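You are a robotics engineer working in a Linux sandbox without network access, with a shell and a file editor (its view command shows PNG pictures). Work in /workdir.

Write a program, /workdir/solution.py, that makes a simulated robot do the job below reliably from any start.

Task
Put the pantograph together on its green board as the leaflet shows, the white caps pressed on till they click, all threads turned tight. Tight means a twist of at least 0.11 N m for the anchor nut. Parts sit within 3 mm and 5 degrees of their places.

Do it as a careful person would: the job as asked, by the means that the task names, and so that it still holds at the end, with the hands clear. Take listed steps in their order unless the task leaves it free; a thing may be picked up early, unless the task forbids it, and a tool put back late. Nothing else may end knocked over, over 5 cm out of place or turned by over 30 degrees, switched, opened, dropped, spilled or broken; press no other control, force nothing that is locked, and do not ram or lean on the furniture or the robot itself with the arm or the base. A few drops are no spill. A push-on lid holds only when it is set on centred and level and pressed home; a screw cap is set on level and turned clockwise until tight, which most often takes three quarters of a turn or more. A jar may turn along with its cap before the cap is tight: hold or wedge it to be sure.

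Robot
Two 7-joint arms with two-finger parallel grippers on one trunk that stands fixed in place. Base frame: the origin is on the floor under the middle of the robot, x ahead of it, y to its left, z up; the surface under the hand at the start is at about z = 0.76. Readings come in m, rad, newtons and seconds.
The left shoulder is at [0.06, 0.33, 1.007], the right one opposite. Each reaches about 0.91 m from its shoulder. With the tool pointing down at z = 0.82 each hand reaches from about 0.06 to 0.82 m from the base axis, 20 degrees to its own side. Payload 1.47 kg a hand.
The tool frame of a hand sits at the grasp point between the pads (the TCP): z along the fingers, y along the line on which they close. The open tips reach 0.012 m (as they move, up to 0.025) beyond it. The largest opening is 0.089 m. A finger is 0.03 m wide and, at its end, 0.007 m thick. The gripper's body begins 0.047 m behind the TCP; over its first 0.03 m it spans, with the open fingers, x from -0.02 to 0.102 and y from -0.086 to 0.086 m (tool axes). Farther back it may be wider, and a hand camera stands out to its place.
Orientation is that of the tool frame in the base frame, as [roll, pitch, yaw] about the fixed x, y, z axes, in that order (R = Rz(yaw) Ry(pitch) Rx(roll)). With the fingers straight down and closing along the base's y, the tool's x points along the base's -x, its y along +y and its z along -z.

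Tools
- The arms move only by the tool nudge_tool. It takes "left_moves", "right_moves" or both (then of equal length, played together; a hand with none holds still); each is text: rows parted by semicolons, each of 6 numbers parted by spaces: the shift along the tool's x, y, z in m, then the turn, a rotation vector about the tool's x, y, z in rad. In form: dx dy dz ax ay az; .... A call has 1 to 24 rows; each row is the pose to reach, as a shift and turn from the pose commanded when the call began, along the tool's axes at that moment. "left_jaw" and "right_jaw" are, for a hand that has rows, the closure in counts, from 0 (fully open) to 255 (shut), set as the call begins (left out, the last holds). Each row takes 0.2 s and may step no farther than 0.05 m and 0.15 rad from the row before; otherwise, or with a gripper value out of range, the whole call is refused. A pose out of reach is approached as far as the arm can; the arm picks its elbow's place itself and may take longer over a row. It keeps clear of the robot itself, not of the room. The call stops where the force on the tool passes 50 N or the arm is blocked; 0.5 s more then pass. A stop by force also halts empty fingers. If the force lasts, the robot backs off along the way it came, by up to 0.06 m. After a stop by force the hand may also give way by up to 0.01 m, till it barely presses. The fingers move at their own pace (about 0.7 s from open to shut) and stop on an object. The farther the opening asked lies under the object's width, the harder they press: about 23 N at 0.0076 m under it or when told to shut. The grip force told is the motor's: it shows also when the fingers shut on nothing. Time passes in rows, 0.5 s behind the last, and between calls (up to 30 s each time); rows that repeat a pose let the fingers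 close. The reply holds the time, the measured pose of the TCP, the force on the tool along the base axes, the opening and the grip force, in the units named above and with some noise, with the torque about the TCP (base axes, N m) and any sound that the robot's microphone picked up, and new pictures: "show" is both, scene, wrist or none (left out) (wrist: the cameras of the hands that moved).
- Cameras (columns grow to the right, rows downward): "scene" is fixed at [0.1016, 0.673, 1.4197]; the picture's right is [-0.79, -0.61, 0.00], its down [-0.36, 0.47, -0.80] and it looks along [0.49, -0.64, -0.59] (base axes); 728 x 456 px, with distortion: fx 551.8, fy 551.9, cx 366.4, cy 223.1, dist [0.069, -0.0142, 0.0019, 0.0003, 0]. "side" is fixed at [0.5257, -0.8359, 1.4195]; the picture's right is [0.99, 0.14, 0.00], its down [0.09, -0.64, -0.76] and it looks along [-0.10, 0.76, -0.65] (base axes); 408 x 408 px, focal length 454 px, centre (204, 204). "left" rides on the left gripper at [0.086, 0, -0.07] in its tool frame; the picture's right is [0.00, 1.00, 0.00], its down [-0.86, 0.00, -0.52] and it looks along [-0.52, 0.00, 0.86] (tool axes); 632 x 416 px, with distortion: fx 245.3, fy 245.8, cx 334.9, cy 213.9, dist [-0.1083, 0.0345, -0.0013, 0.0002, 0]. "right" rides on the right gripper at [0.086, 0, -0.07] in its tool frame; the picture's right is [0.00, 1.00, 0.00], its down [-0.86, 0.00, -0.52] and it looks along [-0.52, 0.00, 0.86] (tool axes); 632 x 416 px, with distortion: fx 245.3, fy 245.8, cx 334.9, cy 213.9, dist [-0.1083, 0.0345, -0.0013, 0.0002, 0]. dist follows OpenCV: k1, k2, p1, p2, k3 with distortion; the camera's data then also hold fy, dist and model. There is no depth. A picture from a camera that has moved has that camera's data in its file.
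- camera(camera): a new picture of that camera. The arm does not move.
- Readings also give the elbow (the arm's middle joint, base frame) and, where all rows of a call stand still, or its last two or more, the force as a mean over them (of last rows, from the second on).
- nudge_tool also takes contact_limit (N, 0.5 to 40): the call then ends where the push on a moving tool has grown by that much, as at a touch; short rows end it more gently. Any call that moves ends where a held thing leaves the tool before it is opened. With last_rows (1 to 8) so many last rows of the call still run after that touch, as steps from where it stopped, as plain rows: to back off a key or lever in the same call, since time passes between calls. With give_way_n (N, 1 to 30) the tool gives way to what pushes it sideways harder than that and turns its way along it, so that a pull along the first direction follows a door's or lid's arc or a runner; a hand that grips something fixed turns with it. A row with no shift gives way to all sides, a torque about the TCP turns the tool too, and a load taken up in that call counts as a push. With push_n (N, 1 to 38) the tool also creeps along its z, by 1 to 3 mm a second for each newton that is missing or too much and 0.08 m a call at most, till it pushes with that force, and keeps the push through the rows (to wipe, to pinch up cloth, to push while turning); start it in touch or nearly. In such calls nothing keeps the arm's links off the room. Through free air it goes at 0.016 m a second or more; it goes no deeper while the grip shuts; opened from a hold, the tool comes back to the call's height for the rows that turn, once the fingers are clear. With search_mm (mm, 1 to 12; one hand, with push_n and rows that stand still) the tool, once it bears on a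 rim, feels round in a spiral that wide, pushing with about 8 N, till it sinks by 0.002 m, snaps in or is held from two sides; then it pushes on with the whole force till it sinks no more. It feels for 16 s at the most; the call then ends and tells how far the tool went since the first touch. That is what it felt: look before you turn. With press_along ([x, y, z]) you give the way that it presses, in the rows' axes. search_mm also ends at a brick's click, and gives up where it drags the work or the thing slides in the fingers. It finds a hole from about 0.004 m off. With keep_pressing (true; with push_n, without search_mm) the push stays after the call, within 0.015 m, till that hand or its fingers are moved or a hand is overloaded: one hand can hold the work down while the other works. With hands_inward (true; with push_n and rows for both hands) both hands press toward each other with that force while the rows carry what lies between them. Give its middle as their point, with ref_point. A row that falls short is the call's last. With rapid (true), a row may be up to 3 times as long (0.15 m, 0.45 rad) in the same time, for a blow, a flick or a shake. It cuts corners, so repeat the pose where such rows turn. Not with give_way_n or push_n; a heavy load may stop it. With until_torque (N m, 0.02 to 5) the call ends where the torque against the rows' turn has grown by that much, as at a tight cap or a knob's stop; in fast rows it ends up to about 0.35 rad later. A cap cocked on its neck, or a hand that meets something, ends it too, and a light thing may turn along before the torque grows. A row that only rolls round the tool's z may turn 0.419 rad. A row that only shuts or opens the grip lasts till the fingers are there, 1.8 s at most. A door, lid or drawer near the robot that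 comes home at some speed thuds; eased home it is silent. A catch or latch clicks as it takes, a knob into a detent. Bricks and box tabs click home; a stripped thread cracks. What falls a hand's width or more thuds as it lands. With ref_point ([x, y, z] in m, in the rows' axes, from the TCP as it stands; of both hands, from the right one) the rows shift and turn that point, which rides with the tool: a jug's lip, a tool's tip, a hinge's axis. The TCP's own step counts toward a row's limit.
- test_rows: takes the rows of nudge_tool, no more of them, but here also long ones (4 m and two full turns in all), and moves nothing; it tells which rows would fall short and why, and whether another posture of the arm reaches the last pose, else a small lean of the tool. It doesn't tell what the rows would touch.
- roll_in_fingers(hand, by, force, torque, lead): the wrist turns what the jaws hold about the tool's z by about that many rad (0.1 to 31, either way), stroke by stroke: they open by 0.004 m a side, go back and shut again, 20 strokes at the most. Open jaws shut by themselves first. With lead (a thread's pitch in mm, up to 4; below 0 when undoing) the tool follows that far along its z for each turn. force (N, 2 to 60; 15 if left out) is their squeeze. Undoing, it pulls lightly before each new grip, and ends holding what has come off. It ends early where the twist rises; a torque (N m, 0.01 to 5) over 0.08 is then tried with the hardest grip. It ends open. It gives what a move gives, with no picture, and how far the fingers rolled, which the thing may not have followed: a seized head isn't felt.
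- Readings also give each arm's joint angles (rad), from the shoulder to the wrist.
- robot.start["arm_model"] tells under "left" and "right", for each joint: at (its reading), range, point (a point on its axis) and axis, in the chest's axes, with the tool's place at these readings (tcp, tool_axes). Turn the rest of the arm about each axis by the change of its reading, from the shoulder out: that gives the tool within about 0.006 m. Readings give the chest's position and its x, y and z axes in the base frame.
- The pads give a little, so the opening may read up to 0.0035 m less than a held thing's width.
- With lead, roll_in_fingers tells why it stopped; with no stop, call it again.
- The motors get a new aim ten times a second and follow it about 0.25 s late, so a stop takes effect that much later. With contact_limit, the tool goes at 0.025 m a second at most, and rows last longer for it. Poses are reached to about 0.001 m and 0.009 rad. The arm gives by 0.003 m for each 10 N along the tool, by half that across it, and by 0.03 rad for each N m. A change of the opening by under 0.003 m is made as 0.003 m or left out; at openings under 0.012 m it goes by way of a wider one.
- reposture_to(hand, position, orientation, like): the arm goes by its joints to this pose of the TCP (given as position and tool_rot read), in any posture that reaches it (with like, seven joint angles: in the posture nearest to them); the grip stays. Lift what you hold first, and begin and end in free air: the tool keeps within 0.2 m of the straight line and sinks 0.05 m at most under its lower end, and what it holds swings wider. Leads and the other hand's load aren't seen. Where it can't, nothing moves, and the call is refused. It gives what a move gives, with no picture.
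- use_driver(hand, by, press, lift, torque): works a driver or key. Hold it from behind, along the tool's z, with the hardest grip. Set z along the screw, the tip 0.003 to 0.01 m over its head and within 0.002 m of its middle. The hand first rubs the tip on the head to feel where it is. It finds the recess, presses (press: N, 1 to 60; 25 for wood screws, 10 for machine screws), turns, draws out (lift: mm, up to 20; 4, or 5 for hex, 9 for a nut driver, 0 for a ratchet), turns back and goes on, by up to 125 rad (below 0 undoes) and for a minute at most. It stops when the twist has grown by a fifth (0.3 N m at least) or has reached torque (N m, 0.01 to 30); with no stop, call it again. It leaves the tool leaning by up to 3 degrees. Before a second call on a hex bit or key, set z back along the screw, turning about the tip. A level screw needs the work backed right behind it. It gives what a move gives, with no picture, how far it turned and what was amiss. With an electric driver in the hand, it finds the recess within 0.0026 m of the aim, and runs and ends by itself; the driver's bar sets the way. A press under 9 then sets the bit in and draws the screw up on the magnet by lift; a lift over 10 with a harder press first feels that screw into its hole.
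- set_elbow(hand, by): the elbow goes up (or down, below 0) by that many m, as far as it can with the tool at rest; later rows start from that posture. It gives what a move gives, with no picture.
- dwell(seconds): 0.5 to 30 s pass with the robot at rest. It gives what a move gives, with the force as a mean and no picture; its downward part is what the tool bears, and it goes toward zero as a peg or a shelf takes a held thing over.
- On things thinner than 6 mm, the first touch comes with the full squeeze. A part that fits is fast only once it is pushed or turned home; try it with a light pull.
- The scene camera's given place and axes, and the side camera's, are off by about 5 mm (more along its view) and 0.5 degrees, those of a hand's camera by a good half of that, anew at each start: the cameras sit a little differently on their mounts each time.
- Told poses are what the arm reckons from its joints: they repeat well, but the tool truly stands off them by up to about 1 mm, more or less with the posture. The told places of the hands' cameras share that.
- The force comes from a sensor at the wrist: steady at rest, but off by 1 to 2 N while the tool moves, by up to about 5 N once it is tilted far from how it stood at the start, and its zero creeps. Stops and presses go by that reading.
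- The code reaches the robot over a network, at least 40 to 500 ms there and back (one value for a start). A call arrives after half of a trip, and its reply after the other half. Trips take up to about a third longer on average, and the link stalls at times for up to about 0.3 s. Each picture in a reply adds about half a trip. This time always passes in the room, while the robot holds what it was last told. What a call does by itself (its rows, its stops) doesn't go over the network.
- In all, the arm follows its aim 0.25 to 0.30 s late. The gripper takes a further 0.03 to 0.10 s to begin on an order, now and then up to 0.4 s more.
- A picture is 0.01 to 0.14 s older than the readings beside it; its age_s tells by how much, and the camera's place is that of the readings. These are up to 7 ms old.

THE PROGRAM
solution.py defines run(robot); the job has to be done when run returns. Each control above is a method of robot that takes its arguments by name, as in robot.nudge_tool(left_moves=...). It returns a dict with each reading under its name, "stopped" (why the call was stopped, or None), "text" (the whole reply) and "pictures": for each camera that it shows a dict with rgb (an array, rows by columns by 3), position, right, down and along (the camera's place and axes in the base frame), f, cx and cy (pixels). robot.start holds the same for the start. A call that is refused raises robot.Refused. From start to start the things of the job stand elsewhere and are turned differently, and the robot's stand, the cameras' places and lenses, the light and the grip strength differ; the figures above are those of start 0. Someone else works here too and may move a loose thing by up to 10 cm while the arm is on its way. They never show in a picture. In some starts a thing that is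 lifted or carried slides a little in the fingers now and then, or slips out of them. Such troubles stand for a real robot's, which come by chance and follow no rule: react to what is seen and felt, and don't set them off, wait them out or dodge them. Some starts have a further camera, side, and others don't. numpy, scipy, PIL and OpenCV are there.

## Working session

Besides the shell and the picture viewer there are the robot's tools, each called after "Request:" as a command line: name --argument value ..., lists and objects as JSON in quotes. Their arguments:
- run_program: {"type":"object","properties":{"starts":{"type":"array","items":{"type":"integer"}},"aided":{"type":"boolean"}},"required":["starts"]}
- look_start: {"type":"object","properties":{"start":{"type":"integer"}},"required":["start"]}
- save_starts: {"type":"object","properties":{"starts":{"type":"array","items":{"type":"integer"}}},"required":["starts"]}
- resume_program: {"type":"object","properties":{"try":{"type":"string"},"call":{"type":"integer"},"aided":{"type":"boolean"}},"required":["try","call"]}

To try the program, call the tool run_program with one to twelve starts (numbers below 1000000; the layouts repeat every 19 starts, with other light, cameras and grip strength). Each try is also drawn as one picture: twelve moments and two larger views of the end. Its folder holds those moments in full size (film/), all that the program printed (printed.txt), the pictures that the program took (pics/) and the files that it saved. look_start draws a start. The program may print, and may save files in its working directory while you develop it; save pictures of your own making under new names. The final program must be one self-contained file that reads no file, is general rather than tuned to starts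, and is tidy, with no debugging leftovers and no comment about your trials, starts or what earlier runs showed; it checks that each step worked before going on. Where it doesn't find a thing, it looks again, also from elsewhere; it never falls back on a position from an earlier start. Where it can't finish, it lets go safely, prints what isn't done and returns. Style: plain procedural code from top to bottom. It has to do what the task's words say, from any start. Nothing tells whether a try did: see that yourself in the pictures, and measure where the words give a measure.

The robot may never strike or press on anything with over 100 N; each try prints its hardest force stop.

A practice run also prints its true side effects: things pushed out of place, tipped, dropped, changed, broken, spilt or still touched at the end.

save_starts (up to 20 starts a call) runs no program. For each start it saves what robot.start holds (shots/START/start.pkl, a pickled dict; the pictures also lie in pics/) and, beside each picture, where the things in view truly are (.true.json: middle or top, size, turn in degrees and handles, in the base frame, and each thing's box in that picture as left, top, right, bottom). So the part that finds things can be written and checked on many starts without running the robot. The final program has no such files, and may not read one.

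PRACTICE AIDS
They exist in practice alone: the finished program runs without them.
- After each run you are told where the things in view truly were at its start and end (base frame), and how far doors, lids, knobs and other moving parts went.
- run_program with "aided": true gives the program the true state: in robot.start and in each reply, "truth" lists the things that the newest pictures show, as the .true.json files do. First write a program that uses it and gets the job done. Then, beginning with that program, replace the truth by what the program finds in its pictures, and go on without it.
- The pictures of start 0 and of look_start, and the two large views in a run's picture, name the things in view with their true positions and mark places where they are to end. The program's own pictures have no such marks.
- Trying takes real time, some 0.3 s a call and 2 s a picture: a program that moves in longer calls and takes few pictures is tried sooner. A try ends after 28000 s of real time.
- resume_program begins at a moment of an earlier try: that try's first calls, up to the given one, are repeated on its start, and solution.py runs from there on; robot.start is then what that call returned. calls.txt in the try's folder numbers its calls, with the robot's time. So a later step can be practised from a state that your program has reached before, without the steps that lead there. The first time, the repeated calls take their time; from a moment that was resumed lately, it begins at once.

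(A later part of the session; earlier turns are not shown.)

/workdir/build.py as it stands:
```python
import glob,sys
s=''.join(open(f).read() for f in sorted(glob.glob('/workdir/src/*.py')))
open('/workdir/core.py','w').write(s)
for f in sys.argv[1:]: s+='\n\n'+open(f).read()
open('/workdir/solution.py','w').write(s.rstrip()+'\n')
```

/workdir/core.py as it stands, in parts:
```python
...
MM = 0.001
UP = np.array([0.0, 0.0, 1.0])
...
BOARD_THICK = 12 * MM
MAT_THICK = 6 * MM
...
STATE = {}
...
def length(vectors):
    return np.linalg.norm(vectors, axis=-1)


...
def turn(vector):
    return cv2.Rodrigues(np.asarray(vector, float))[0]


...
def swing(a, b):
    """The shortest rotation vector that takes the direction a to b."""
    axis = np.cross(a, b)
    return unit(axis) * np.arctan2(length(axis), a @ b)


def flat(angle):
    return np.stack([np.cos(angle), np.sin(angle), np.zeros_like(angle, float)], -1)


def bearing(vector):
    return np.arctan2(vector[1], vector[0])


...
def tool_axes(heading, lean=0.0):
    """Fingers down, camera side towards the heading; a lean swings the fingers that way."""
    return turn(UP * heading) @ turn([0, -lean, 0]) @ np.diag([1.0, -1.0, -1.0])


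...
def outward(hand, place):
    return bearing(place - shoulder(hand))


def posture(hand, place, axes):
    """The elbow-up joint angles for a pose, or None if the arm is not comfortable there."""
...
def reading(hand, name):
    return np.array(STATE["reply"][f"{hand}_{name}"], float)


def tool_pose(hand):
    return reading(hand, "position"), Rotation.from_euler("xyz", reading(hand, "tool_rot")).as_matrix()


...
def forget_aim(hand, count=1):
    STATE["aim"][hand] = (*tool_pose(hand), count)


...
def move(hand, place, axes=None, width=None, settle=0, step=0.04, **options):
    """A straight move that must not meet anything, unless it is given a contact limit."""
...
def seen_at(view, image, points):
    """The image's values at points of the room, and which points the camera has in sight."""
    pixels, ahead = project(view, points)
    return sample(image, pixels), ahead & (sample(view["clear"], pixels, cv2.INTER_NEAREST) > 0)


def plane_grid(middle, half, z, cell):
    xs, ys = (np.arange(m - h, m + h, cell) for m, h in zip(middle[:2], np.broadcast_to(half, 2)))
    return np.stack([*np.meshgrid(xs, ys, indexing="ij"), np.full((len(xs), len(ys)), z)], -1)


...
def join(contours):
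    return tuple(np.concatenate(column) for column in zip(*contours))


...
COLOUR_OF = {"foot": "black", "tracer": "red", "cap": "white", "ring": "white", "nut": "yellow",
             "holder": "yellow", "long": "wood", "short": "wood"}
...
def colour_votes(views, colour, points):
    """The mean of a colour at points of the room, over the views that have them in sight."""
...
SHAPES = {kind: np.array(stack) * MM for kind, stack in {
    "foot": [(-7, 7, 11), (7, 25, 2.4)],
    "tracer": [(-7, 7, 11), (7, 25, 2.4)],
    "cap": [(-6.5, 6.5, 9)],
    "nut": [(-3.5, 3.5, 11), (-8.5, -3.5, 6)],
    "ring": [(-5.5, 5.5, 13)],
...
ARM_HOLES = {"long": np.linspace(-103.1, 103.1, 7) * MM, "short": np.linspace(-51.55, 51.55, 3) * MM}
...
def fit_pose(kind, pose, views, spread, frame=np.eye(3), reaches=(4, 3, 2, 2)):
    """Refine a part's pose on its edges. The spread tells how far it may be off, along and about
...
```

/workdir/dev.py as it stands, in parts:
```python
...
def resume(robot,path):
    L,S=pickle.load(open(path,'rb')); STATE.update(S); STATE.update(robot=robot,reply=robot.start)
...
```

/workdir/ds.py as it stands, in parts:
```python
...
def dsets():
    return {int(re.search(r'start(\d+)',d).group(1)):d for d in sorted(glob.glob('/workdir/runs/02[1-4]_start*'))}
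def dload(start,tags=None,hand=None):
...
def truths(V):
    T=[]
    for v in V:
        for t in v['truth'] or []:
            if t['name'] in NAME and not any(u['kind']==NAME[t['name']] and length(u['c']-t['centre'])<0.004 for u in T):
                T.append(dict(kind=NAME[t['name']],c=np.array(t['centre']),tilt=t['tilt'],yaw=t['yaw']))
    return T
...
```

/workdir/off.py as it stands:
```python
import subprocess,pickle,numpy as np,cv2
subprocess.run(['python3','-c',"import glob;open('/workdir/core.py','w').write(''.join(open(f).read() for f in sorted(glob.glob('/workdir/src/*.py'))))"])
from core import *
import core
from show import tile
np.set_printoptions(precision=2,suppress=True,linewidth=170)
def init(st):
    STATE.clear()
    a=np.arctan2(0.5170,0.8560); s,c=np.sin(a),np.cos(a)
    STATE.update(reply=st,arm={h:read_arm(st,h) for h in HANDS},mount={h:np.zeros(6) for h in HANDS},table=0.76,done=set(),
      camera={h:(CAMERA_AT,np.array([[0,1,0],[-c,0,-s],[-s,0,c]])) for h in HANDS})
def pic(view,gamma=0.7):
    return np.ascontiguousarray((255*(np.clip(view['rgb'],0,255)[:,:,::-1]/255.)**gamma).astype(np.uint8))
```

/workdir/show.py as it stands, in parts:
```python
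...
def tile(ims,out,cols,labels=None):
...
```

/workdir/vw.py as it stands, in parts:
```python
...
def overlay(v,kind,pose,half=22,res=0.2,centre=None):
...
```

View /workdir/v/a.png

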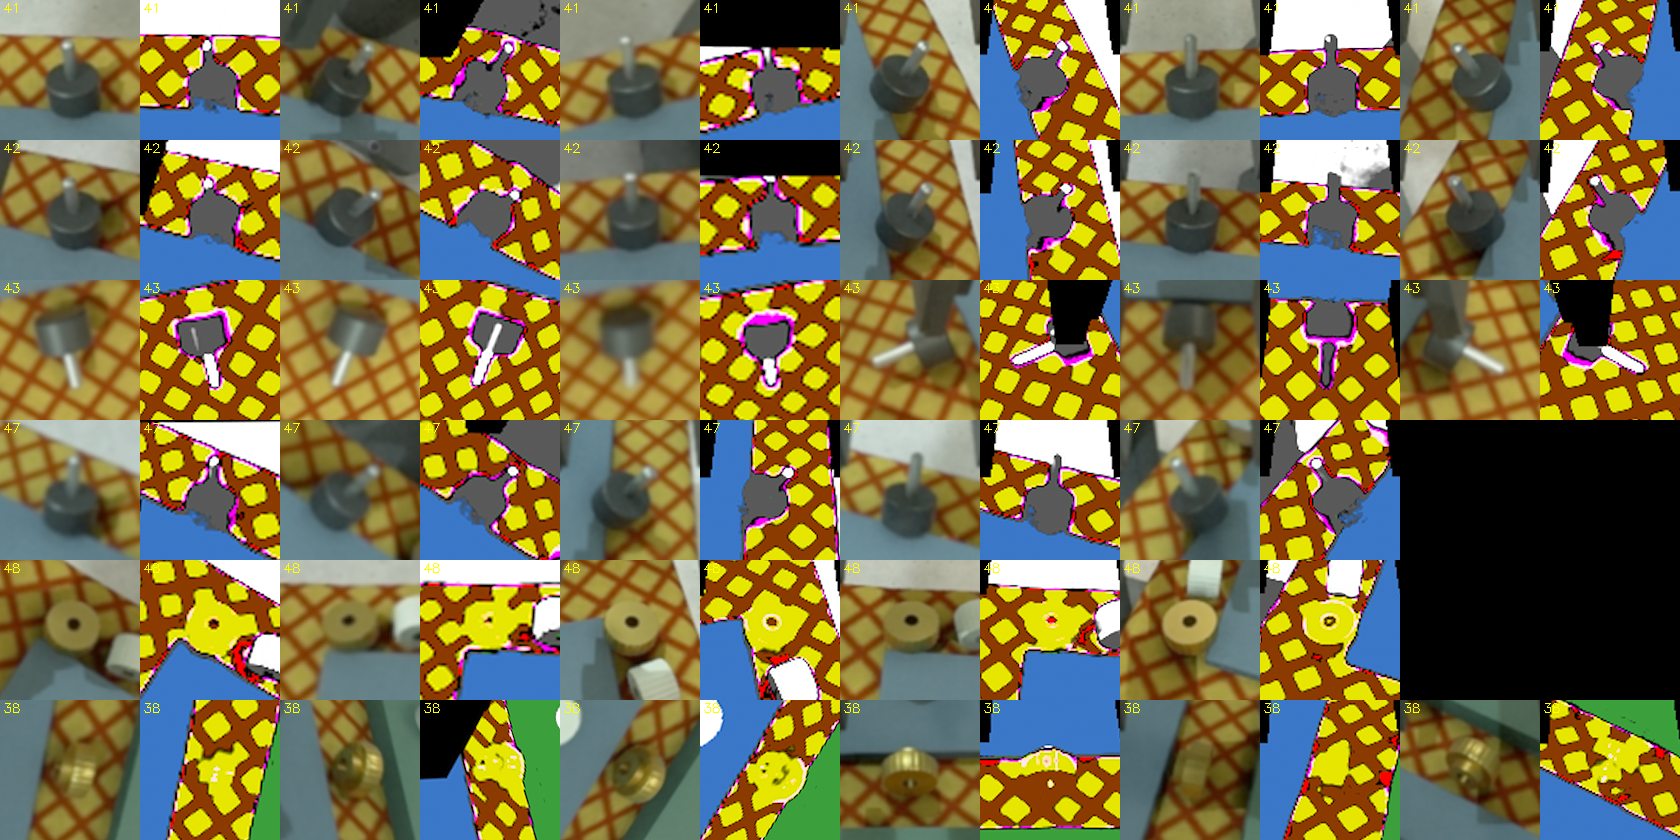

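```bash
cd /workdir && cat > src/55_find.py <<'EOF'


# ---------------------------------------------------------------- finding the parts

def disc(radius):
    """A round kernel; the radius is in cells."""
    size = np.arange(-int(radius), int(radius) + 1)
    return (np.hypot(size[:, None], size) <= radius).astype(np.float32)


def upright(axis):
    """The frame whose z is this axis."""
    return turn(swing(UP, axis))


def tilt_of(pose):
    return np.arccos(np.clip(pose[1][2, 2], -1, 1))


def depth_below(kind, axes):
    """How far the lowest point of a small part with this axis lies under its middle."""
    rise = axes[..., 2]
    return np.max([radius * np.sqrt(np.maximum(1 - rise ** 2, 0)) - end * rise
                   for low, high, radius in SHAPES[kind] for end in (low, high)], 0)


def levels():
    return STATE["table"] + np.array([0, MAT_THICK, BOARD_THICK])


def spot_blobs(views, colour, middle, half):
    """Middles of round patches of a colour on the table that the views agree on, the clearest first."""
    cell = 1.5 * MM
    inner = disc(6.5 * MM / cell)
    rim = disc(21 * MM / cell) - np.pad(disc(15.5 * MM / cell), 4)
    grids = np.array([plane_grid(middle, half, STATE["table"] + z * MM, cell) for z in (7, 12, 17, 22)])
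    votes = colour_votes(views, colour, grids)
    filled = np.array([cv2.filter2D(layer, -1, inner / inner.sum()) for layer in votes])
    around = np.array([cv2.filter2D(layer, -1, rim / rim.sum()) for layer in votes])
    ground = sum(colour_votes(views, name, grids[0]) for name in ("mat", "board", "yellow", "lattice"))
    scores = (filled - 0.4 * around) * (cv2.filter2D(ground, -1, rim / rim.sum()) > 0.3)
    tops = (scores >= ndimage.maximum_filter(scores, (7, 13, 13))) & (scores > 0.3)
    return grids[tops][np.argsort(-scores[tops])], np.sort(-scores[tops])


def resting_poses(kind, middle, views, count):
    """Distinct poses near a middle in which a part rests on the ground and covers its colours."""
    cell, (low, high, radius) = 1.5 * MM, SHAPES[kind][0]
    grid = np.stack([plane_grid(middle, 25.5 * cell, STATE["table"] + k * cell, cell) for k in range(42)], 2)
    index = np.arange(200) + 0.5
    rise = 1 - index / 100
    axes = np.r_[[UP], flat(index * 2.39996) * np.sqrt(1 - rise ** 2)[:, None] + UP * rise[:, None]]
    frames = np.array([upright(axis) for axis in axes])
    rim = flat(np.arange(8) * np.pi / 4) * (radius - cell)
    pieces = [("grey" if COLOUR_OF[kind] in ("black", "white") else COLOUR_OF[kind], 1.0,
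               np.r_[rim + UP * (low + cell), rim + UP * (high - cell)])]
    for start, end, thickness in SHAPES[kind][1:]:
        if thickness > 2 * MM:
            pieces.append(("grey" if thickness < 3 * MM else COLOUR_OF[kind], 0.4,
                           UP * np.linspace(start + cell, end - cell, 5)[:, None]))
    shifts = plane_grid([0, 0], 5, 0, 1).reshape(-1, 3).astype(int)
    origins = (middle * [1, 1, 0] + UP * (levels()[:, None] + depth_below(kind, axes))[..., None])
    scores = 0.0
    for colour, weight, points in pieces:
        hull = colour_votes(views, colour, grid)
        cells = np.round((origins[:, :, None] + points @ frames.transpose(0, 2, 1) - grid[0, 0, 0]) / cell).astype(int)
        strides = np.array(hull.strides) // hull.itemsize
        scores = scores + weight * hull.take((cells @ strides)[..., None] + shifts @ strides, mode="clip").mean(2)
    poses = []
    for _ in range(count):
        level, way, shift = np.unravel_index((scores if poses else scores[:, :1]).argmax(), (3, len(axes) if poses else 1, len(shifts)))
        poses.append((origins[level, way] + shifts[shift] * cell, frames[way]))
        scores[:, axes @ axes[way] > 0.93] = -1
    return poses


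def settle(kind, middle, views):
    """The pose of a small part of this kind near this middle, and how well it explains the views."""
    fits = []
    for pose in resting_poses(kind, middle, views, 7):
        pose, edges = fit_pose(kind, pose, views, [3 * MM] * 3 + [0.2] * 3)
        gap = np.abs(pose[0][2] - depth_below(kind, pose[1][:, 2]) - levels()).min()
        fits.append((edges, gap * 1000, pose))
    return fits
EOF
cat > t.py <<'EOF'
from ds import *
OFF={'foot':9,'tracer':9,'nut':-2.5,'holder':-1,'cap':0,'ring':0}
for s in eval(sys.argv[1]):
    A,L=dload(s,['survey','near'],'right'); V=[v for v in A if v['tag']=='survey']; T=[t for t in truths(V) if t['kind'] not in ARM_HOLES]
    t0=time.time()
    for colour in ('grey','red','yellow'):
        B,S=spot_blobs(V,colour,STATE['home']+[0,-0.32,0],[0.24,0.2]); out=''
        for b,sc in zip(B,S):
            t=min(T,key=lambda t:length((t['c']-b)[:2])); d=length((t['c']-b)[:2])
            ex=d>0.014 or 'hit' in t or {'black':'grey','white':'grey'}.get(COLOUR_OF[t['kind']],COLOUR_OF[t['kind']])!=colour
            out+=(' (%.2f)' if ex else ' %.2f')%-sc
            if ex: continue
            t['hit']=1
            if t['tilt']>3:
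              N=[v for v in A if v['tag']!='survey' and length(np.array(v['tag'][2])-t['c'])<0.005]
              for W in (V,N):
                F=settle(t['kind'],b,W); F.sort(key=lambda f:-f[0])
                print(s,t['kind'],t['tilt'],' | '.join('%.2f g%.1f t%3.0f e%.1f'%(f[0],f[1],np.degrees(tilt_of(f[2])),1000*length(f[2][0]+f[2][1][:,2]*OFF[t['kind']]*MM-t['c'])) for f in F[:4]))
        print('B',s,colour,out[:110])
    print('B',s,'missed',[(t['kind'],t['c']) for t in T if 'hit' not in t],round(time.time()-t0,1))
EOF
python3 t.py "range(38,57)" > out.txt; grep -v "^B" out.txt | grep -v "holder 90"; grep "^B" out.txt | grep -v "missed \[\]"
```

```text
38 cap 25 0.78 g1.5 t 24 e1.5 | 0.69 g1.4 t156 e1.5 | 0.62 g1.4 t  9 e2.5 | 0.55 g0.5 t 53 e1.3
38 cap 25 0.84 g1.9 t 26 e1.7 | 0.59 g1.3 t 13 e0.8 | 0.51 g1.5 t 59 e2.6 | 0.47 g1.4 t 67 e2.3
38 foot 21 0.51 g1.7 t 30 e1.1 | 0.45 g0.9 t  6 e3.9 | 0.42 g4.1 t125 e11.2 | 0.40 g1.5 t121 e9.7
38 foot 21 0.50 g0.3 t 32 e1.8 | 0.36 g1.3 t  3 e2.8 | 0.35 g0.3 t103 e8.3 | 0.34 g0.7 t123 e11.5
38 nut 90 0.45 g1.4 t  6 e8.8 | 0.43 g2.9 t 78 e6.3 | 0.40 g1.6 t129 e6.5 | 0.40 g1.9 t106 e6.7
38 nut 90 0.39 g0.7 t 54 e5.4 | 0.38 g0.8 t 44 e5.6 | 0.37 g0.7 t141 e8.1 | 0.37 g0.4 t114 e2.9
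39 cap 34 0.86 g0.4 t 36 e1.0 | 0.86 g0.4 t 36 e1.0 | 0.76 g0.6 t144 e1.2 | 0.71 g0.3 t 10 e1.8
39 cap 34 0.84 g0.5 t 35 e1.2 | 0.62 g0.4 t  8 e2.7 | 0.54 g0.2 t 96 e1.5 | 0.53 g0.6 t 66 e0.5
39 holder 111 0.78 g0.6 t111 e1.3 | 0.74 g1.9 t 72 e1.2 | 0.49 g2.6 t 98 e2.6 | 0.42 g2.7 t130 e10.1
39 holder 111 0.75 g0.5 t110 e0.6 | 0.71 g1.6 t 72 e1.6 | 0.41 g0.4 t 78 e8.9 | 0.38 g0.6 t102 e10.5
41 foot 26 0.72 g0.2 t 28 e0.8 | 0.52 g1.4 t122 e10.2 | 0.51 g2.4 t 32 e7.4 | 0.44 g8.0 t158 e12.4
41 foot 26 0.76 g0.0 t 25 e1.2 | 0.48 g1.1 t 39 e1.3 | 0.44 g1.3 t155 e2.7 | 0.41 g2.8 t  3 e5.3
41 nut 45 0.65 g0.2 t 44 e1.1 | 0.53 g1.7 t 67 e2.1 | 0.49 g0.7 t 12 e4.9 | 0.47 g0.0 t 64 e4.1
41 nut 45 0.47 g1.5 t 53 e2.2 | 0.46 g2.1 t 78 e2.4 | 0.43 g2.3 t 10 e5.6 | 0.42 g0.5 t132 e4.1
42 foot 23 0.75 g0.7 t 20 e2.0 | 0.53 g1.4 t157 e3.2 | 0.52 g0.4 t155 e4.6 | 0.49 g1.6 t  1 e3.7
42 foot 23 0.71 g0.2 t 22 e1.5 | 0.45 g1.0 t150 e5.4 | 0.40 g1.3 t  4 e1.5 | 0.39 g1.6 t150 e3.0
43 foot 90 0.67 g0.4 t 97 e1.5 | 0.43 g2.8 t161 e2.5 | 0.43 g2.5 t 11 e11.3 | 0.41 g2.6 t 47 e19.9
43 foot 90 0.54 g1.0 t 90 e1.4 | 0.40 g1.7 t138 e4.5 | 0.39 g2.0 t153 e10.8 | 0.36 g0.4 t  2 e8.3
45 cap 25 0.67 g0.6 t  8 e0.8 | 0.59 g0.3 t 78 e0.9 | 0.59 g1.0 t 90 e1.1 | 0.58 g0.4 t103 e0.8
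45 cap 25 0.75 g0.1 t152 e1.2 | 0.62 g0.2 t  8 e1.9 | 0.50 g0.4 t 83 e0.4 | 0.50 g1.4 t113 e0.8
45 tracer 21 0.65 g0.1 t 22 e1.1 | 0.49 g0.6 t 11 e2.1 | 0.44 g1.4 t101 e14.0 | 0.42 g2.3 t 78 e10.3
45 tracer 21 0.57 g0.3 t 27 e1.5 | 0.43 g0.0 t  3 e3.3 | 0.38 g0.6 t 95 e12.4 | 0.37 g1.7 t 90 e14.9
46 foot 21 0.77 g0.4 t 19 e0.7 | 0.48 g3.4 t125 e11.2 | 0.48 g1.7 t  9 e4.7 | 0.45 g5.1 t134 e10.5
46 foot 21 0.44 g1.2 t139 e8.5 | 0.44 g0.6 t 25 e2.8 | 0.41 g0.9 t 38 e4.9 | 0.39 g2.3 t135 e8.4
47 cap 90 0.76 g0.2 t 93 e0.6 | 0.70 g0.1 t 86 e0.7 | 0.53 g1.3 t120 e4.1 | 0.51 g1.9 t156 e1.9
47 cap 90 0.81 g0.4 t 90 e0.5 | 0.81 g0.4 t 90 e0.4 | 0.54 g2.2 t 23 e2.1 | 0.53 g2.8 t 10 e2.4
47 ring 16 0.71 g0.7 t 13 e0.3 | 0.43 g2.2 t 57 e2.8 | 0.43 g4.0 t 92 e2.0 | 0.43 g0.3 t 66 e5.7
47 ring 16 0.69 g0.7 t 14 e0.4 | 0.44 g0.5 t155 e2.1 | 0.37 g0.6 t 45 e4.1 | 0.36 g0.3 t139 e3.6
47 foot 29 0.66 g0.4 t 32 e1.0 | 0.50 g1.2 t161 e7.8 | 0.44 g2.9 t  3 e5.0 | 0.44 g7.6 t142 e12.7
47 foot 29 0.69 g0.3 t 27 e0.6 | 0.41 g0.6 t 23 e1.1 | 0.40 g2.0 t  2 e3.0 | 0.34 g0.7 t 33 e8.4
48 cap 90 0.91 g0.4 t 92 e0.3 | 0.88 g0.3 t 88 e0.2 | 0.70 g1.1 t 19 e1.4 | 0.66 g1.7 t 78 e0.9
48 cap 90 0.84 g0.1 t 92 e0.4 | 0.79 g0.0 t 87 e0.5 | 0.59 g1.6 t  7 e4.2 | 0.56 g0.5 t104 e1.4
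48 tracer 20 0.62 g0.1 t 24 e1.4 | 0.55 g2.4 t  9 e4.5 | 0.46 g0.1 t 97 e14.1 | 0.43 g1.3 t 68 e10.9
48 tracer 20 0.55 g0.3 t 24 e1.5 | 0.44 g0.1 t  6 e3.2 | 0.40 g1.1 t 67 e9.7 | 0.39 g0.4 t100 e13.6
48 nut 8 0.72 g0.2 t 13 e0.5 | 0.60 g0.8 t 74 e4.7 | 0.57 g2.3 t 29 e3.5 | 0.52 g3.0 t142 e7.9
48 nut 8 0.53 g0.6 t 30 e8.2 | 0.43 g0.9 t128 e6.9 | 0.42 g2.3 t 71 e2.3 | 0.41 g0.8 t 94 e5.5
49 cap 30 0.68 g0.8 t  2 e3.6 | 0.66 g1.9 t150 e2.2 | 0.59 g1.0 t 76 e1.9 | 0.57 g0.4 t110 e1.7
49 cap 30 0.87 g1.4 t 31 e1.4 | 0.75 g1.4 t149 e1.4 | 0.63 g2.6 t  8 e5.2 | 0.50 g1.5 t102 e1.7
49 foot 29 0.61 g0.8 t 26 e1.2 | 0.50 g0.1 t 14 e2.0 | 0.46 g6.7 t131 e13.5 | 0.45 g1.4 t167 e7.1
49 foot 29 0.64 g0.8 t 30 e1.1 | 0.50 g0.1 t 40 e1.0 | 0.46 g1.2 t 26 e1.9 | 0.37 g1.6 t132 e7.0
49 cap 85 0.79 g2.2 t 98 e1.5 | 0.71 g2.3 t 82 e1.7 | 0.63 g3.8 t 20 e4.0 | 0.58 g2.9 t159 e3.2
49 cap 85 0.83 g1.0 t 96 e1.3 | 0.80 g1.0 t 84 e1.3 | 0.55 g1.2 t  4 e3.8 | 0.55 g0.8 t 16 e1.4
49 tracer 18 0.69 g0.6 t 17 e0.8 | 0.53 g1.1 t  2 e10.3 | 0.49 g2.8 t 79 e12.3 | 0.45 g2.4 t 54 e5.0
49 tracer 18 0.62 g1.6 t 21 e1.2 | 0.42 g0.9 t  4 e3.2 | 0.38 g0.7 t101 e12.2 | 0.37 g2.9 t 91 e15.2
50 tracer 90 0.60 g0.7 t 90 e1.3 | 0.43 g2.4 t 82 e14.3 | 0.43 g1.2 t 66 e16.5 | 0.42 g2.1 t  4 e11.7
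50 tracer 90 0.56 g0.3 t 89 e0.8 | 0.43 g3.2 t157 e2.5 | 0.38 g0.2 t 76 e17.2 | 0.38 g1.8 t121 e4.1
52 ring 15 0.66 g0.2 t 15 e1.0 | 0.66 g0.2 t164 e1.0 | 0.41 g2.4 t130 e3.4 | 0.39 g2.1 t 43 e6.0
52 ring 15 0.62 g0.4 t 14 e0.9 | 0.43 g0.0 t 39 e3.8 | 0.43 g0.2 t141 e3.9 | 0.40 g0.3 t108 e5.4
52 tracer 15 0.63 g0.3 t 15 e0.7 | 0.57 g0.5 t 18 e0.8 | 0.38 g0.3 t101 e14.0 | 0.38 g1.9 t 59 e11.8
52 tracer 15 0.41 g0.5 t  7 e2.0 | 0.31 g1.3 t 68 e8.8 | 0.30 g1.4 t 97 e11.9 | 0.30 g1.2 t 93 e13.9
53 cap 24 0.85 g0.8 t 25 e1.6 | 0.75 g0.8 t155 e1.6 | 0.67 g0.0 t  8 e1.3 | 0.60 g0.5 t 80 e0.5
53 cap 24 0.87 g0.3 t 24 e0.9 | 0.69 g0.8 t 14 e1.6 | 0.54 g1.0 t 62 e1.0 | 0.48 g0.3 t116 e1.7
53 foot 20 0.77 g0.4 t 18 e2.1 | 0.53 g1.4 t  5 e3.1 | 0.50 g0.2 t111 e9.6 | 0.44 g5.9 t137 e11.2
53 foot 20 0.42 g0.0 t 37 e5.1 | 0.41 g0.2 t117 e10.9 | 0.39 g2.0 t123 e6.7 | 0.36 g1.8 t 54 e3.5
B 38 grey  0.93 0.92 0.91 0.90 (0.90) 0.90 0.88 0.88 0.82 (0.76) (0.73) (0.73) (0.71) (0.70) (0.67) (0.66) (0.66) (0.66)
B 38 red  0.89
B 38 yellow  0.92 0.79 (0.57) (0.56) (0.55) (0.53) (0.53) (0.51) (0.51) (0.50) (0.50) (0.49) (0.48) (0.47) (0.46) (0.46) (
B 39 grey  0.93 0.93 0.91 0.90 0.90 (0.90) 0.89 0.86 0.84 (0.79) (0.73) (0.73) (0.71) (0.68) (0.67) (0.67) (0.67) (0.66)
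B 39 red  0.90
B 39 yellow  0.81 0.81 (0.63) (0.57) (0.56) (0.55) (0.54) (0.54) (0.53) (0.51) (0.51) (0.50) (0.49) (0.49) (0.49) (0.49) (
B 40 grey  0.94 0.93 0.92 0.91 0.90 0.89 (0.89) 0.86 (0.83) 0.81 (0.78) (0.70) (0.69) (0.68) (0.68) (0.68) (0.68) (0.68)
B 40 red  0.87
B 40 yellow  0.84 0.72 (0.56) (0.55) (0.55) (0.55) (0.54) (0.54) (0.50) (0.50) (0.47) (0.46) (0.46) (0.46) (0.44) (0.43) (
B 41 grey  0.93 0.92 0.91 (0.90) 0.90 0.90 0.89 0.88 0.79 (0.77) (0.74) (0.70) (0.70) (0.68) (0.67) (0.66) (0.66) (0.66)
B 41 red  0.92
B 41 yellow  0.90 0.82 (0.54) (0.54) (0.53) (0.52) (0.52) (0.52) (0.52) (0.51) (0.50) (0.50) (0.49) (0.48) (0.47) (0.47) (
B 42 grey  0.94 0.94 0.92 0.91 0.90 0.90 (0.90) 0.89 0.82 (0.80) (0.78) (0.77) (0.69) (0.67) (0.67) (0.66) (0.66) (0.66)
B 42 red  0.92
B 42 yellow  0.91 0.91 (0.55) (0.51) (0.51) (0.50) (0.49) (0.48) (0.48) (0.47) (0.47) (0.47) (0.47) (0.46) (0.46) (0.46) (
B 43 grey  0.93 0.92 0.92 (0.91) 0.91 0.91 0.90 0.89 0.85 (0.78) (0.77) (0.76) (0.70) (0.68) (0.67) (0.67) (0.67) (0.67)
B 43 red  0.86
B 43 yellow  0.91 0.90 (0.56) (0.56) (0.54) (0.53) (0.53) (0.52) (0.51) (0.51) (0.51) (0.50) (0.49) (0.47) (0.47) (0.47) (
B 44 grey  0.94 0.92 0.92 0.91 (0.90) 0.90 0.90 0.90 0.80 (0.79) (0.75) (0.73) (0.72) (0.67) (0.66) (0.66) (0.66) (0.66)
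B 44 red  0.91
B 44 yellow  0.94 0.92 (0.54) (0.54) (0.52) (0.52) (0.50) (0.49) (0.48) (0.48) (0.48) (0.48) (0.48) (0.48) (0.46) (0.46) (
B 45 grey  0.93 0.92 0.90 0.90 0.90 (0.87) (0.87) (0.87) (0.87) 0.86 0.85 0.82 (0.79) (0.74) (0.71) (0.68) (0.67) (0.66)
B 45 red  0.93
B 45 yellow  0.94 0.91 (0.91) (0.91) (0.91) (0.91) (0.61) (0.52) (0.52) (0.49) (0.49) (0.49) (0.49) (0.48) (0.48) (0.48) (
B 46 grey  0.93 0.90 0.90 0.89 0.89 0.89 0.89 (0.83) 0.80 (0.75) (0.75) (0.72) (0.69) (0.67) (0.67) (0.66) (0.66) (0.66)
B 46 red  0.92
B 46 yellow  0.92 0.71 (0.58) (0.56) (0.54) (0.51) (0.50) (0.48) (0.47) (0.47) (0.47) (0.46) (0.46) (0.46) (0.45) (0.45) (
B 47 grey  0.93 0.91 (0.91) (0.91) (0.91) (0.91) (0.91) (0.91) (0.91) (0.91) (0.91) (0.91) (0.91) 0.90 0.89 0.87 0.87 0.
B 47 red  0.91
B 47 yellow  0.93 0.93 (0.54) (0.53) (0.52) (0.51) (0.50) (0.49) (0.49) (0.48) (0.48) (0.48) (0.48) (0.48) (0.47) (0.47) (
B 48 grey  0.92 0.92 0.92 0.91 0.91 (0.91) 0.89 0.87 0.80 (0.78) (0.77) (0.74) (0.71) (0.71) (0.69) (0.69) (0.69) (0.68)
B 48 red  0.94
B 48 yellow  0.94 0.75 (0.69) (0.62) (0.56) (0.55) (0.54) (0.53) (0.52) (0.51) (0.48) (0.48) (0.47) (0.47) (0.46) (0.46) (
B 49 grey  0.93 0.91 (0.91) 0.90 0.90 0.89 0.89 0.89 0.86 (0.77) (0.76) (0.76) (0.74) (0.68) (0.67) (0.67) (0.66) (0.66)
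B 49 red  0.87
B 49 yellow  0.87 (0.57) 0.57 (0.56) (0.49) (0.48) (0.48) (0.48) (0.47) (0.46) (0.46) (0.46) (0.46) (0.46) (0.46) (0.45) (
B 50 grey  0.93 (0.92) 0.91 0.91 0.91 (0.91) (0.91) (0.91) (0.91) (0.91) (0.91) (0.91) (0.91) (0.91) (0.91) (0.91) (0.91
B 50 red  0.89
B 50 yellow  0.92 0.79 (0.55) (0.52) (0.51) (0.50) (0.49) (0.48) (0.47) (0.47) (0.46) (0.46) (0.45) (0.45) (0.45) (0.44) (
B 51 grey  0.94 0.93 0.91 0.90 0.89 0.89 0.89 0.87 (0.84) (0.79) (0.79) (0.69) (0.68) (0.67) (0.67) (0.67) (0.66) (0.66)
B 51 red  0.91 (0.33)
B 51 yellow  0.90 0.83 (0.54) (0.54) (0.53) (0.52) (0.51) (0.50) (0.50) (0.50) (0.50) (0.50) (0.50) (0.49) (0.49) (0.48) (
B 52 grey  0.94 0.93 0.92 0.92 (0.90) 0.90 0.90 0.90 0.89 (0.74) (0.73) (0.73) (0.72) (0.71) (0.70) (0.69) (0.66) (0.66)
B 52 red  0.92
B 52 yellow  0.94 0.79 (0.59) (0.57) (0.56) (0.55) (0.54) (0.52) (0.52) (0.51) (0.49) (0.48) (0.48) (0.48) (0.46) (0.46) (
B 53 grey  0.93 (0.93) 0.91 0.91 0.91 0.90 0.89 0.89 (0.87) 0.82 (0.79) (0.78) (0.77) (0.69) (0.68) (0.68) (0.68) (0.68)
B 53 red  0.90
B 53 yellow  0.93 0.93 (0.62) (0.54) (0.54) (0.52) (0.52) (0.50) (0.47) (0.47) (0.46) (0.46) (0.46) (0.46) (0.46) (0.45) (
B 54 grey  0.94 0.93 (0.93) (0.93) (0.92) 0.91 0.90 0.89 0.89 0.84 0.83 (0.77) (0.76) (0.70) (0.69) (0.68) (0.68) (0.68)
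B 54 red  0.91
B 54 yellow  0.92 0.90 (0.59) (0.55) (0.53) (0.52) (0.52) (0.52) (0.49) (0.49) (0.48) (0.47) (0.47) (0.46) (0.46) (0.46) (
B 55 grey  0.93 0.90 0.90 0.90 0.90 0.89 0.87 0.84 (0.83) (0.83) (0.79) (0.77) (0.71) (0.67) (0.67) (0.67) (0.67) (0.67)
B 55 red  0.88
B 55 yellow  0.88 0.84 (0.60) (0.54) (0.53) (0.52) (0.52) (0.51) (0.49) (0.49) (0.48) (0.47) (0.47) (0.47) (0.47) (0.46) (
B 56 grey  0.93 0.91 0.90 0.90 0.89 0.86 0.86 0.81 (0.73) (0.71) (0.70) (0.69) (0.66) (0.66) (0.66) (0.65) (0.65) (0.64)
B 56 red  0.92
B 56 yellow  0.92 (0.79) 0.76 (0.61) (0.55) (0.53) (0.52) (0.52) (0.52) (0.52) (0.50) (0.50) (0.50) (0.49) (0.49) (0.49) (
```

```bash
cd /workdir && cat > t2.py <<'EOF'
from ds import *
V,L=dload(50,None,'right')
for v in V[12:]:
    print(v['tag'] if isinstance(v['tag'],str) else (v['tag'][1],np.array(v['tag'][2])),v['tool'],round(np.degrees(bearing(v['tool_axes'][:,0]))),v['tool_axes'][:,2])
print(STATE['arm']['right']['range'])
EOF
python3 t2.py; ls runs/0*start0* -d; ls runs/022_start50; grep -l "setting board" runs/*/*.txt | head
```

```text
survey [ 0.42 -0.27  0.93] -3 [ 0.48 -0.03 -0.88]
('pivot cap', array([ 0.37, -0.31,  0.77])) [ 0.37 -0.31  0.84] 3 [-0.01 -0.01 -1.  ]
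('pivot foot', array([ 0.39, -0.24,  0.78])) [ 0.39 -0.24  0.83] 89 [-0. -0. -1.]
('pivot foot', array([ 0.39, -0.24,  0.78])) [ 0.39 -0.24  0.84] 15 [-0. -0. -1.]
('pivot foot', array([ 0.39, -0.24,  0.78])) [ 0.39 -0.25  0.84] -60 [-0.  0. -1.]
('pivot foot', array([ 0.41, -0.3 ,  0.78])) [ 0.41 -0.3   0.84] 80 [-0. -0. -1.]
('ring weight', array([ 0.42, -0.37,  0.77])) [ 0.42 -0.37  0.84] -6 [-0.  0. -1.]
('anchor nut', array([ 0.47, -0.24,  0.77])) [ 0.47 -0.24  0.84] -63 [-0. -0. -1.]
('pivot cap', array([ 0.52, -0.3 ,  0.77])) [ 0.52 -0.3   0.84] 78 [ 0. -0. -1.]
('pivot foot', array([ 0.53, -0.26,  0.78])) [ 0.53 -0.26  0.84] 83 [ 0. -0. -1.]
('pivot foot', array([ 0.53, -0.26,  0.78])) [ 0.53 -0.26  0.84] 9 [ 0. -0. -1.]
('pivot foot', array([ 0.53, -0.26,  0.78])) [ 0.53 -0.26  0.84] -66 [-0. -0. -1.]
('pivot cap', array([ 0.57, -0.27,  0.77])) [ 0.57 -0.27  0.83] -68 [-0. -0. -1.]
('tracer foot', array([ 0.59, -0.39,  0.77])) [ 0.59 -0.39  0.84] 67 [-0. -0. -1.]
('tracer foot', array([ 0.59, -0.39,  0.77])) [ 0.59 -0.39  0.84] -7 [ 0.  0. -1.]
('tracer foot', array([ 0.59, -0.39,  0.77])) [ 0.59 -0.39  0.84] -81 [-0.  0. -1.]
('lead holder', array([ 0.62, -0.16,  0.77])) [ 0.62 -0.16  0.84] 91 [-0. -0. -1.]
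('lead holder', array([ 0.62, -0.16,  0.77])) [ 0.62 -0.16  0.84] 17 [-0.  0. -1.]
('lead holder', array([ 0.62, -0.16,  0.77])) [ 0.62 -0.16  0.84] -57 [ 0.  0. -1.]
[[-3.05  3.05]
 [-2.02  2.06]
 [-3.05  3.05]
 [-0.05  3.16]
 [-3.05  3.05]
 [-1.66  3.11]
 [-3.05  3.05]]
runs/002_start0
runs/004_start0
runs/005_start0
runs/006_start0
calls.txt
film
film.png
log.pkl
pics
printed.txt
solution.py
runs/009_start6/printed.txt
runs/018_start25/printed.txt
```

```bash
cd /workdir && cat > x4.py <<'EOF'
def main(robot):
    resume(robot,'/workdir/runs/022_start50/log.pkl'); h='right'; forget_aim(h)
    print(reading(h,'joint angles'))
    p=np.array([0.33,-0.336,0.835]); hd=outward(h,p); R=tool_axes(hd,0)@turn(UP*-1.3)
    print(posture(h,p,R))
    try: move(h,p,R,settle=3,width=0.04)
    except Setback as e: print(e)
    print(STATE['reply']['text'])
    for roll in (0,1.3,2.5,0,-1.3,-2.5):
      for z in (0.8,0.87):
        p[2]=z; R=tool_axes(hd,0)@turn(UP*roll)
        try: move(h,p+UP*0.02,R,settle=3,width=0.04)
        except Setback as e: print(e)
        print(roll,z,(tool_pose(h)[0]-p)*1000,reading(h,'joint angles'),posture(h,p+UP*0.02,R))
EOF
python3 build.py dev.py x4.py; head -16 runs/022_start50/calls.txt | tail -3; cat runs/00[2456]_start0/printed.txt | grep -i board | head
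```

```text
14 46.2 s nudge_tool
15 48.8 s nudge_tool
16 51.6 s nudge_tool
```

Request:
resume_program --try "runs/022_start50" --call 15

```text
start 50: the program ran to its end; ended at 89 s after 14 calls; force stops 0; side effects: none; picture: runs/024_start50/film.png
truly, at the start (base frame, m): setting board middle [0.443, 0.029, 0.778], turned -90.0 degrees; pivot foot middle [0.388, -0.245, 0.782], turned 125.0 degrees; pivot foot middle [0.531, -0.258, 0.782], turned -70.0 degrees; pivot foot middle [0.414, -0.297, 0.782], turned -96.0 degrees; tracer foot middle [0.589, -0.394, 0.771], turned 6.0 degrees; long arm middle [0.454, 0.393, 0.776], turned 3.0 degrees; long arm middle [0.457, 0.343, 0.776], turned 3.0 degrees; short arm middle [0.46, 0.293, 0.776], turned 3.0 degrees; short arm middle [0.463, 0.244, 0.776], turned 3.0 degrees; lead holder middle [0.618, -0.158, 0.767], turned -76.0 degrees; ring weight middle [0.419, -0.367, 0.771], turned 31.0 degrees; pivot cap middle [0.371, -0.31, 0.772], turned 96.0 degrees; pivot cap middle [0.33, -0.336, 0.766], turned 122.0 degrees; pivot cap middle [0.573, -0.274, 0.772], turned -76.0 degrees; pivot cap middle [0.523, -0.301, 0.772], turned 161.0 degrees; anchor nut middle [0.474, -0.243, 0.772], turned 64.0 degrees
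truly, at the end (base frame, m): setting board middle [0.443, 0.029, 0.778], turned -90.0 degrees; pivot foot middle [0.388, -0.245, 0.782], turned 125.0 degrees; pivot foot middle [0.531, -0.258, 0.782], turned -70.0 degrees; pivot foot middle [0.414, -0.297, 0.782], turned -96.0 degrees; tracer foot middle [0.589, -0.394, 0.771], turned 6.0 degrees; long arm middle [0.454, 0.393, 0.776], turned 3.0 degrees; long arm middle [0.457, 0.343, 0.776], turned 3.0 degrees; short arm middle [0.46, 0.293, 0.776], turned 3.0 degrees; short arm middle [0.463, 0.244, 0.776], turned 3.0 degrees; lead holder middle [0.618, -0.158, 0.767], turned -76.0 degrees; ring weight middle [0.419, -0.367, 0.771], turned 31.0 degrees; pivot cap middle [0.371, -0.31, 0.772], turned 96.0 degrees; pivot cap middle [0.33, -0.336, 0.766], turned 122.0 degrees; pivot cap middle [0.573, -0.274, 0.772], turned -76.0 degrees; pivot cap middle [0.523, -0.301, 0.772], turned 161.0 degrees; anchor nut middle [0.474, -0.243, 0.772], turned 64.0 degrees
[ 0.65 -0.67 -0.51  2.85 -0.87  0.55  0.9 ]
None
time_s: 52.8
left_position: [0.3199, 0.4498, 1.0003]
left_tool_rot: [3.142, -0.002, 0.433]
left_wrist_force: [0.2, 0.1, 0.0]
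left_mean force: [-0.04, -0.01, 0.03]
left_ft_torque: [-0.02, 0.04, 0.0]
left_grip_width: 0.0889
left_gripper_force: 0.1
left_joint angles: [-0.419, -0.668, -0.01, 2.525, -0.007, 1.283, 0.007]
left_elbow: [-0.0691, 0.273, 1.2691]
right_position: [0.3297, -0.3362, 0.8353]
right_tool_rot: [3.142, 0.0, 1.277]
right_wrist_force: [0.2, -0.1, -0.1]
right_mean force: [0.11, -0.13, -0.01]
right_ft_torque: [0.01, 0.02, 0.01]
right_grip_width: 0.0403
right_gripper_force: 0.1
right_joint angles: [0.922, -0.831, -1.047, 2.847, -0.86, 1.002, -0.66]
right_elbow: [-0.0239, -0.5161, 1.2241]
right joints allow a turn about the tool's z of: [5.236, -2.618]
chest position: [-0.0002, -0.0, 1.0069]
chest axes: [[1.0, 0.0, 0.0], [0.0, 1.0, 0.0], [0.0, 0.0, 1.0]]
0 0.8 [-0.3 -0.3 20.2] [ 0.74 -0.59 -0.88  2.88 -0.66  0.78  0.47] None
0 0.87 [-0.7 -0.6 20.6] [ 0.71 -0.81 -0.73  2.79 -0.57  1.09  0.47] [-0.02 -0.62  0.    2.82  0.    0.94  0.  ]
1.3 0.8 [ 0.1 -0.3 20. ] [ 0.49 -0.49 -0.6   2.91 -0.43  0.69  1.6 ] None
1.3 0.87 [-0.3 -0.2 20.1] [ 0.46 -0.7  -0.49  2.81 -0.37  1.    1.59] [-0.02 -0.62  0.    2.82  0.    0.94  1.3 ]
2.5 0.8 [-0.4  0.  20.1] [ 0.24 -0.44 -0.32  2.92 -0.22  0.65  2.66] None
2.5 0.87 [ 0.   0.4 20. ] [ 0.25 -0.65 -0.28  2.82 -0.2   0.96  2.67] [-0.02 -0.62 -0.    2.82  0.    0.94  2.5 ]
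0 0.8 [-0.2 -0.2 20.4] [ 0.74 -0.59 -0.89  2.89 -0.66  0.78  0.48] None
0 0.87 [-0.6  0.3 20.3] [ 0.71 -0.81 -0.72  2.79 -0.57  1.09  0.47] [-0.02 -0.62  0.    2.82  0.    0.94  0.  ]
-1.3 0.8 [-0.2  0.  20.1] [ 0.96 -0.8  -1.12  2.85 -0.91  0.95 -0.63] None
-1.3 0.87 [-0.5  0.1 19.7] [ 0.92 -0.97 -0.9   2.77 -0.75  1.22 -0.67] [-0.02 -0.62  0.    2.82  0.    0.94 -1.3 ]
-2.5 0.8 [ 0.1  0.1 20.4] [ 1.1  -1.06 -1.25  2.83 -1.11  1.18 -1.7 ] None
-2.5 0.87 [ 0.1 -0.6 20.2] [ 1.07 -1.14 -1.    2.75 -0.89  1.37 -1.75] [-0.02 -0.62 -0.    2.82  0.    0.94 -2.5 ]
```

View /workdir/runs/006_start0/film.png

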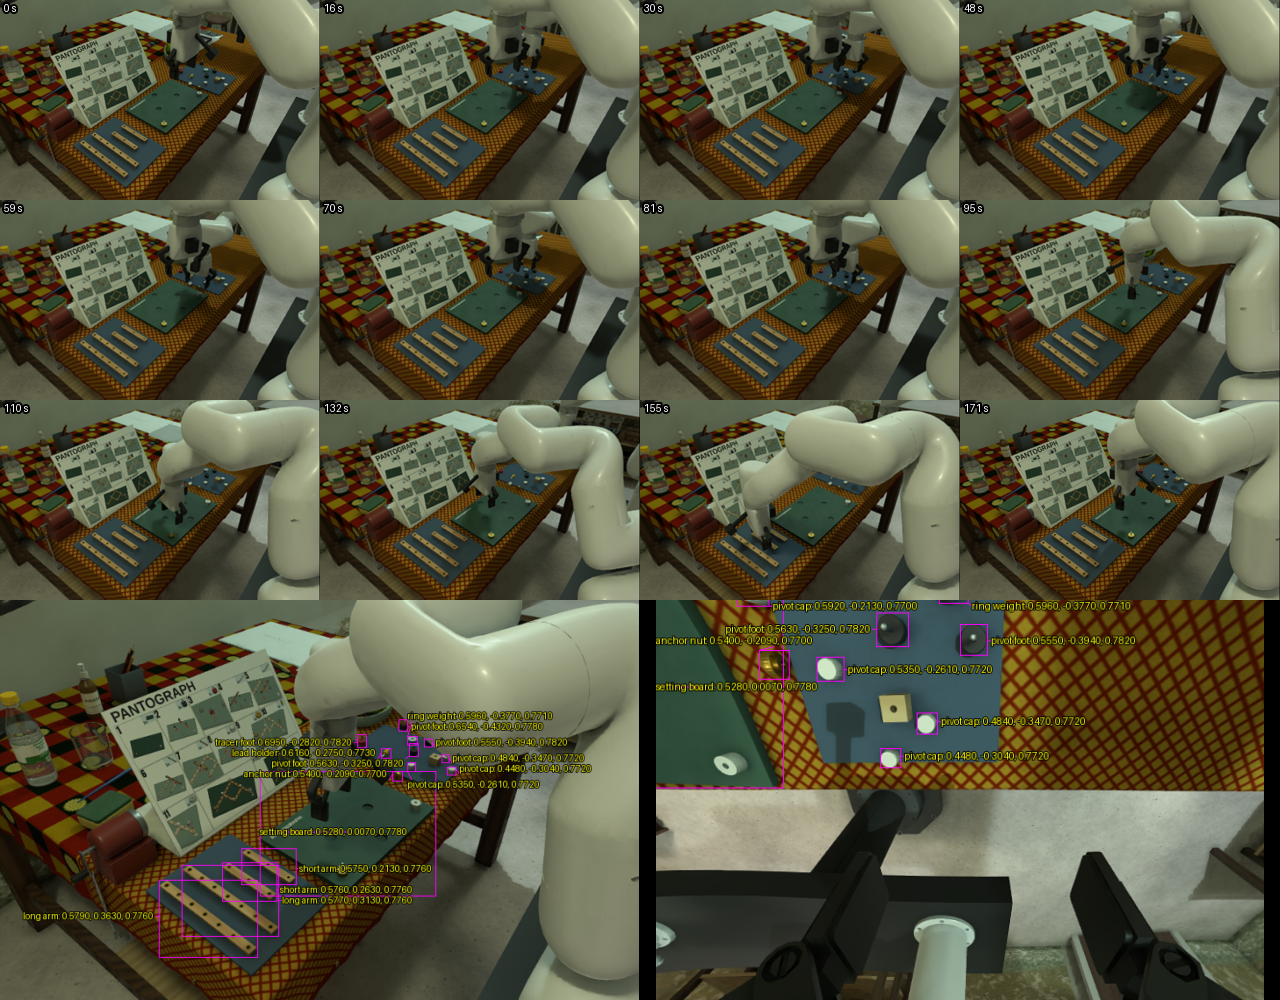

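```bash
cd /workdir && sed -i 's/02\[1-4\]_start/02[1-3]_start/' ds.py && cat > t2.py <<'EOF'
from ds import *
A,L=dload(38,['survey','near'],'right'); V=[v for v in A if v['tag']=='survey']
t=[t for t in truths(V) if t['kind']=='nut'][0]
N=[v for v in A if v['tag']!='survey' and length(np.array(v['tag'][2])-t['c'])<0.005]
W=[v for v in V+N if seen_at(v,v['rgb'],t['c'][None])[1][0]]
ims=[overlay(v,None,(t['c'],None),half=20,res=0.2) for v in W]
for sgn in (1,-1):
    ax=np.array([0.,sgn,0]); pose=(t['c']+ax*0.0025,upright(ax))
    pose,q=fit_pose('nut',pose,W,[.003]*3+[.2]*3); print(pose[0]-pose[1][:,2]*0.0025-t['c'],pose[1][:,2],q)
    ims+=[overlay(v,'nut',pose,half=20,res=0.2,centre=t['c']) for v in W]
tile(ims,'v/a.png',len(W))
EOF
python3 t2.py
```

```text
[-0.  0.  0.] [ 0.01  1.   -0.  ] 0.537536164339987
[-0. -0. -0.] [ 0.06 -1.   -0.06] 0.3981197402811438
```

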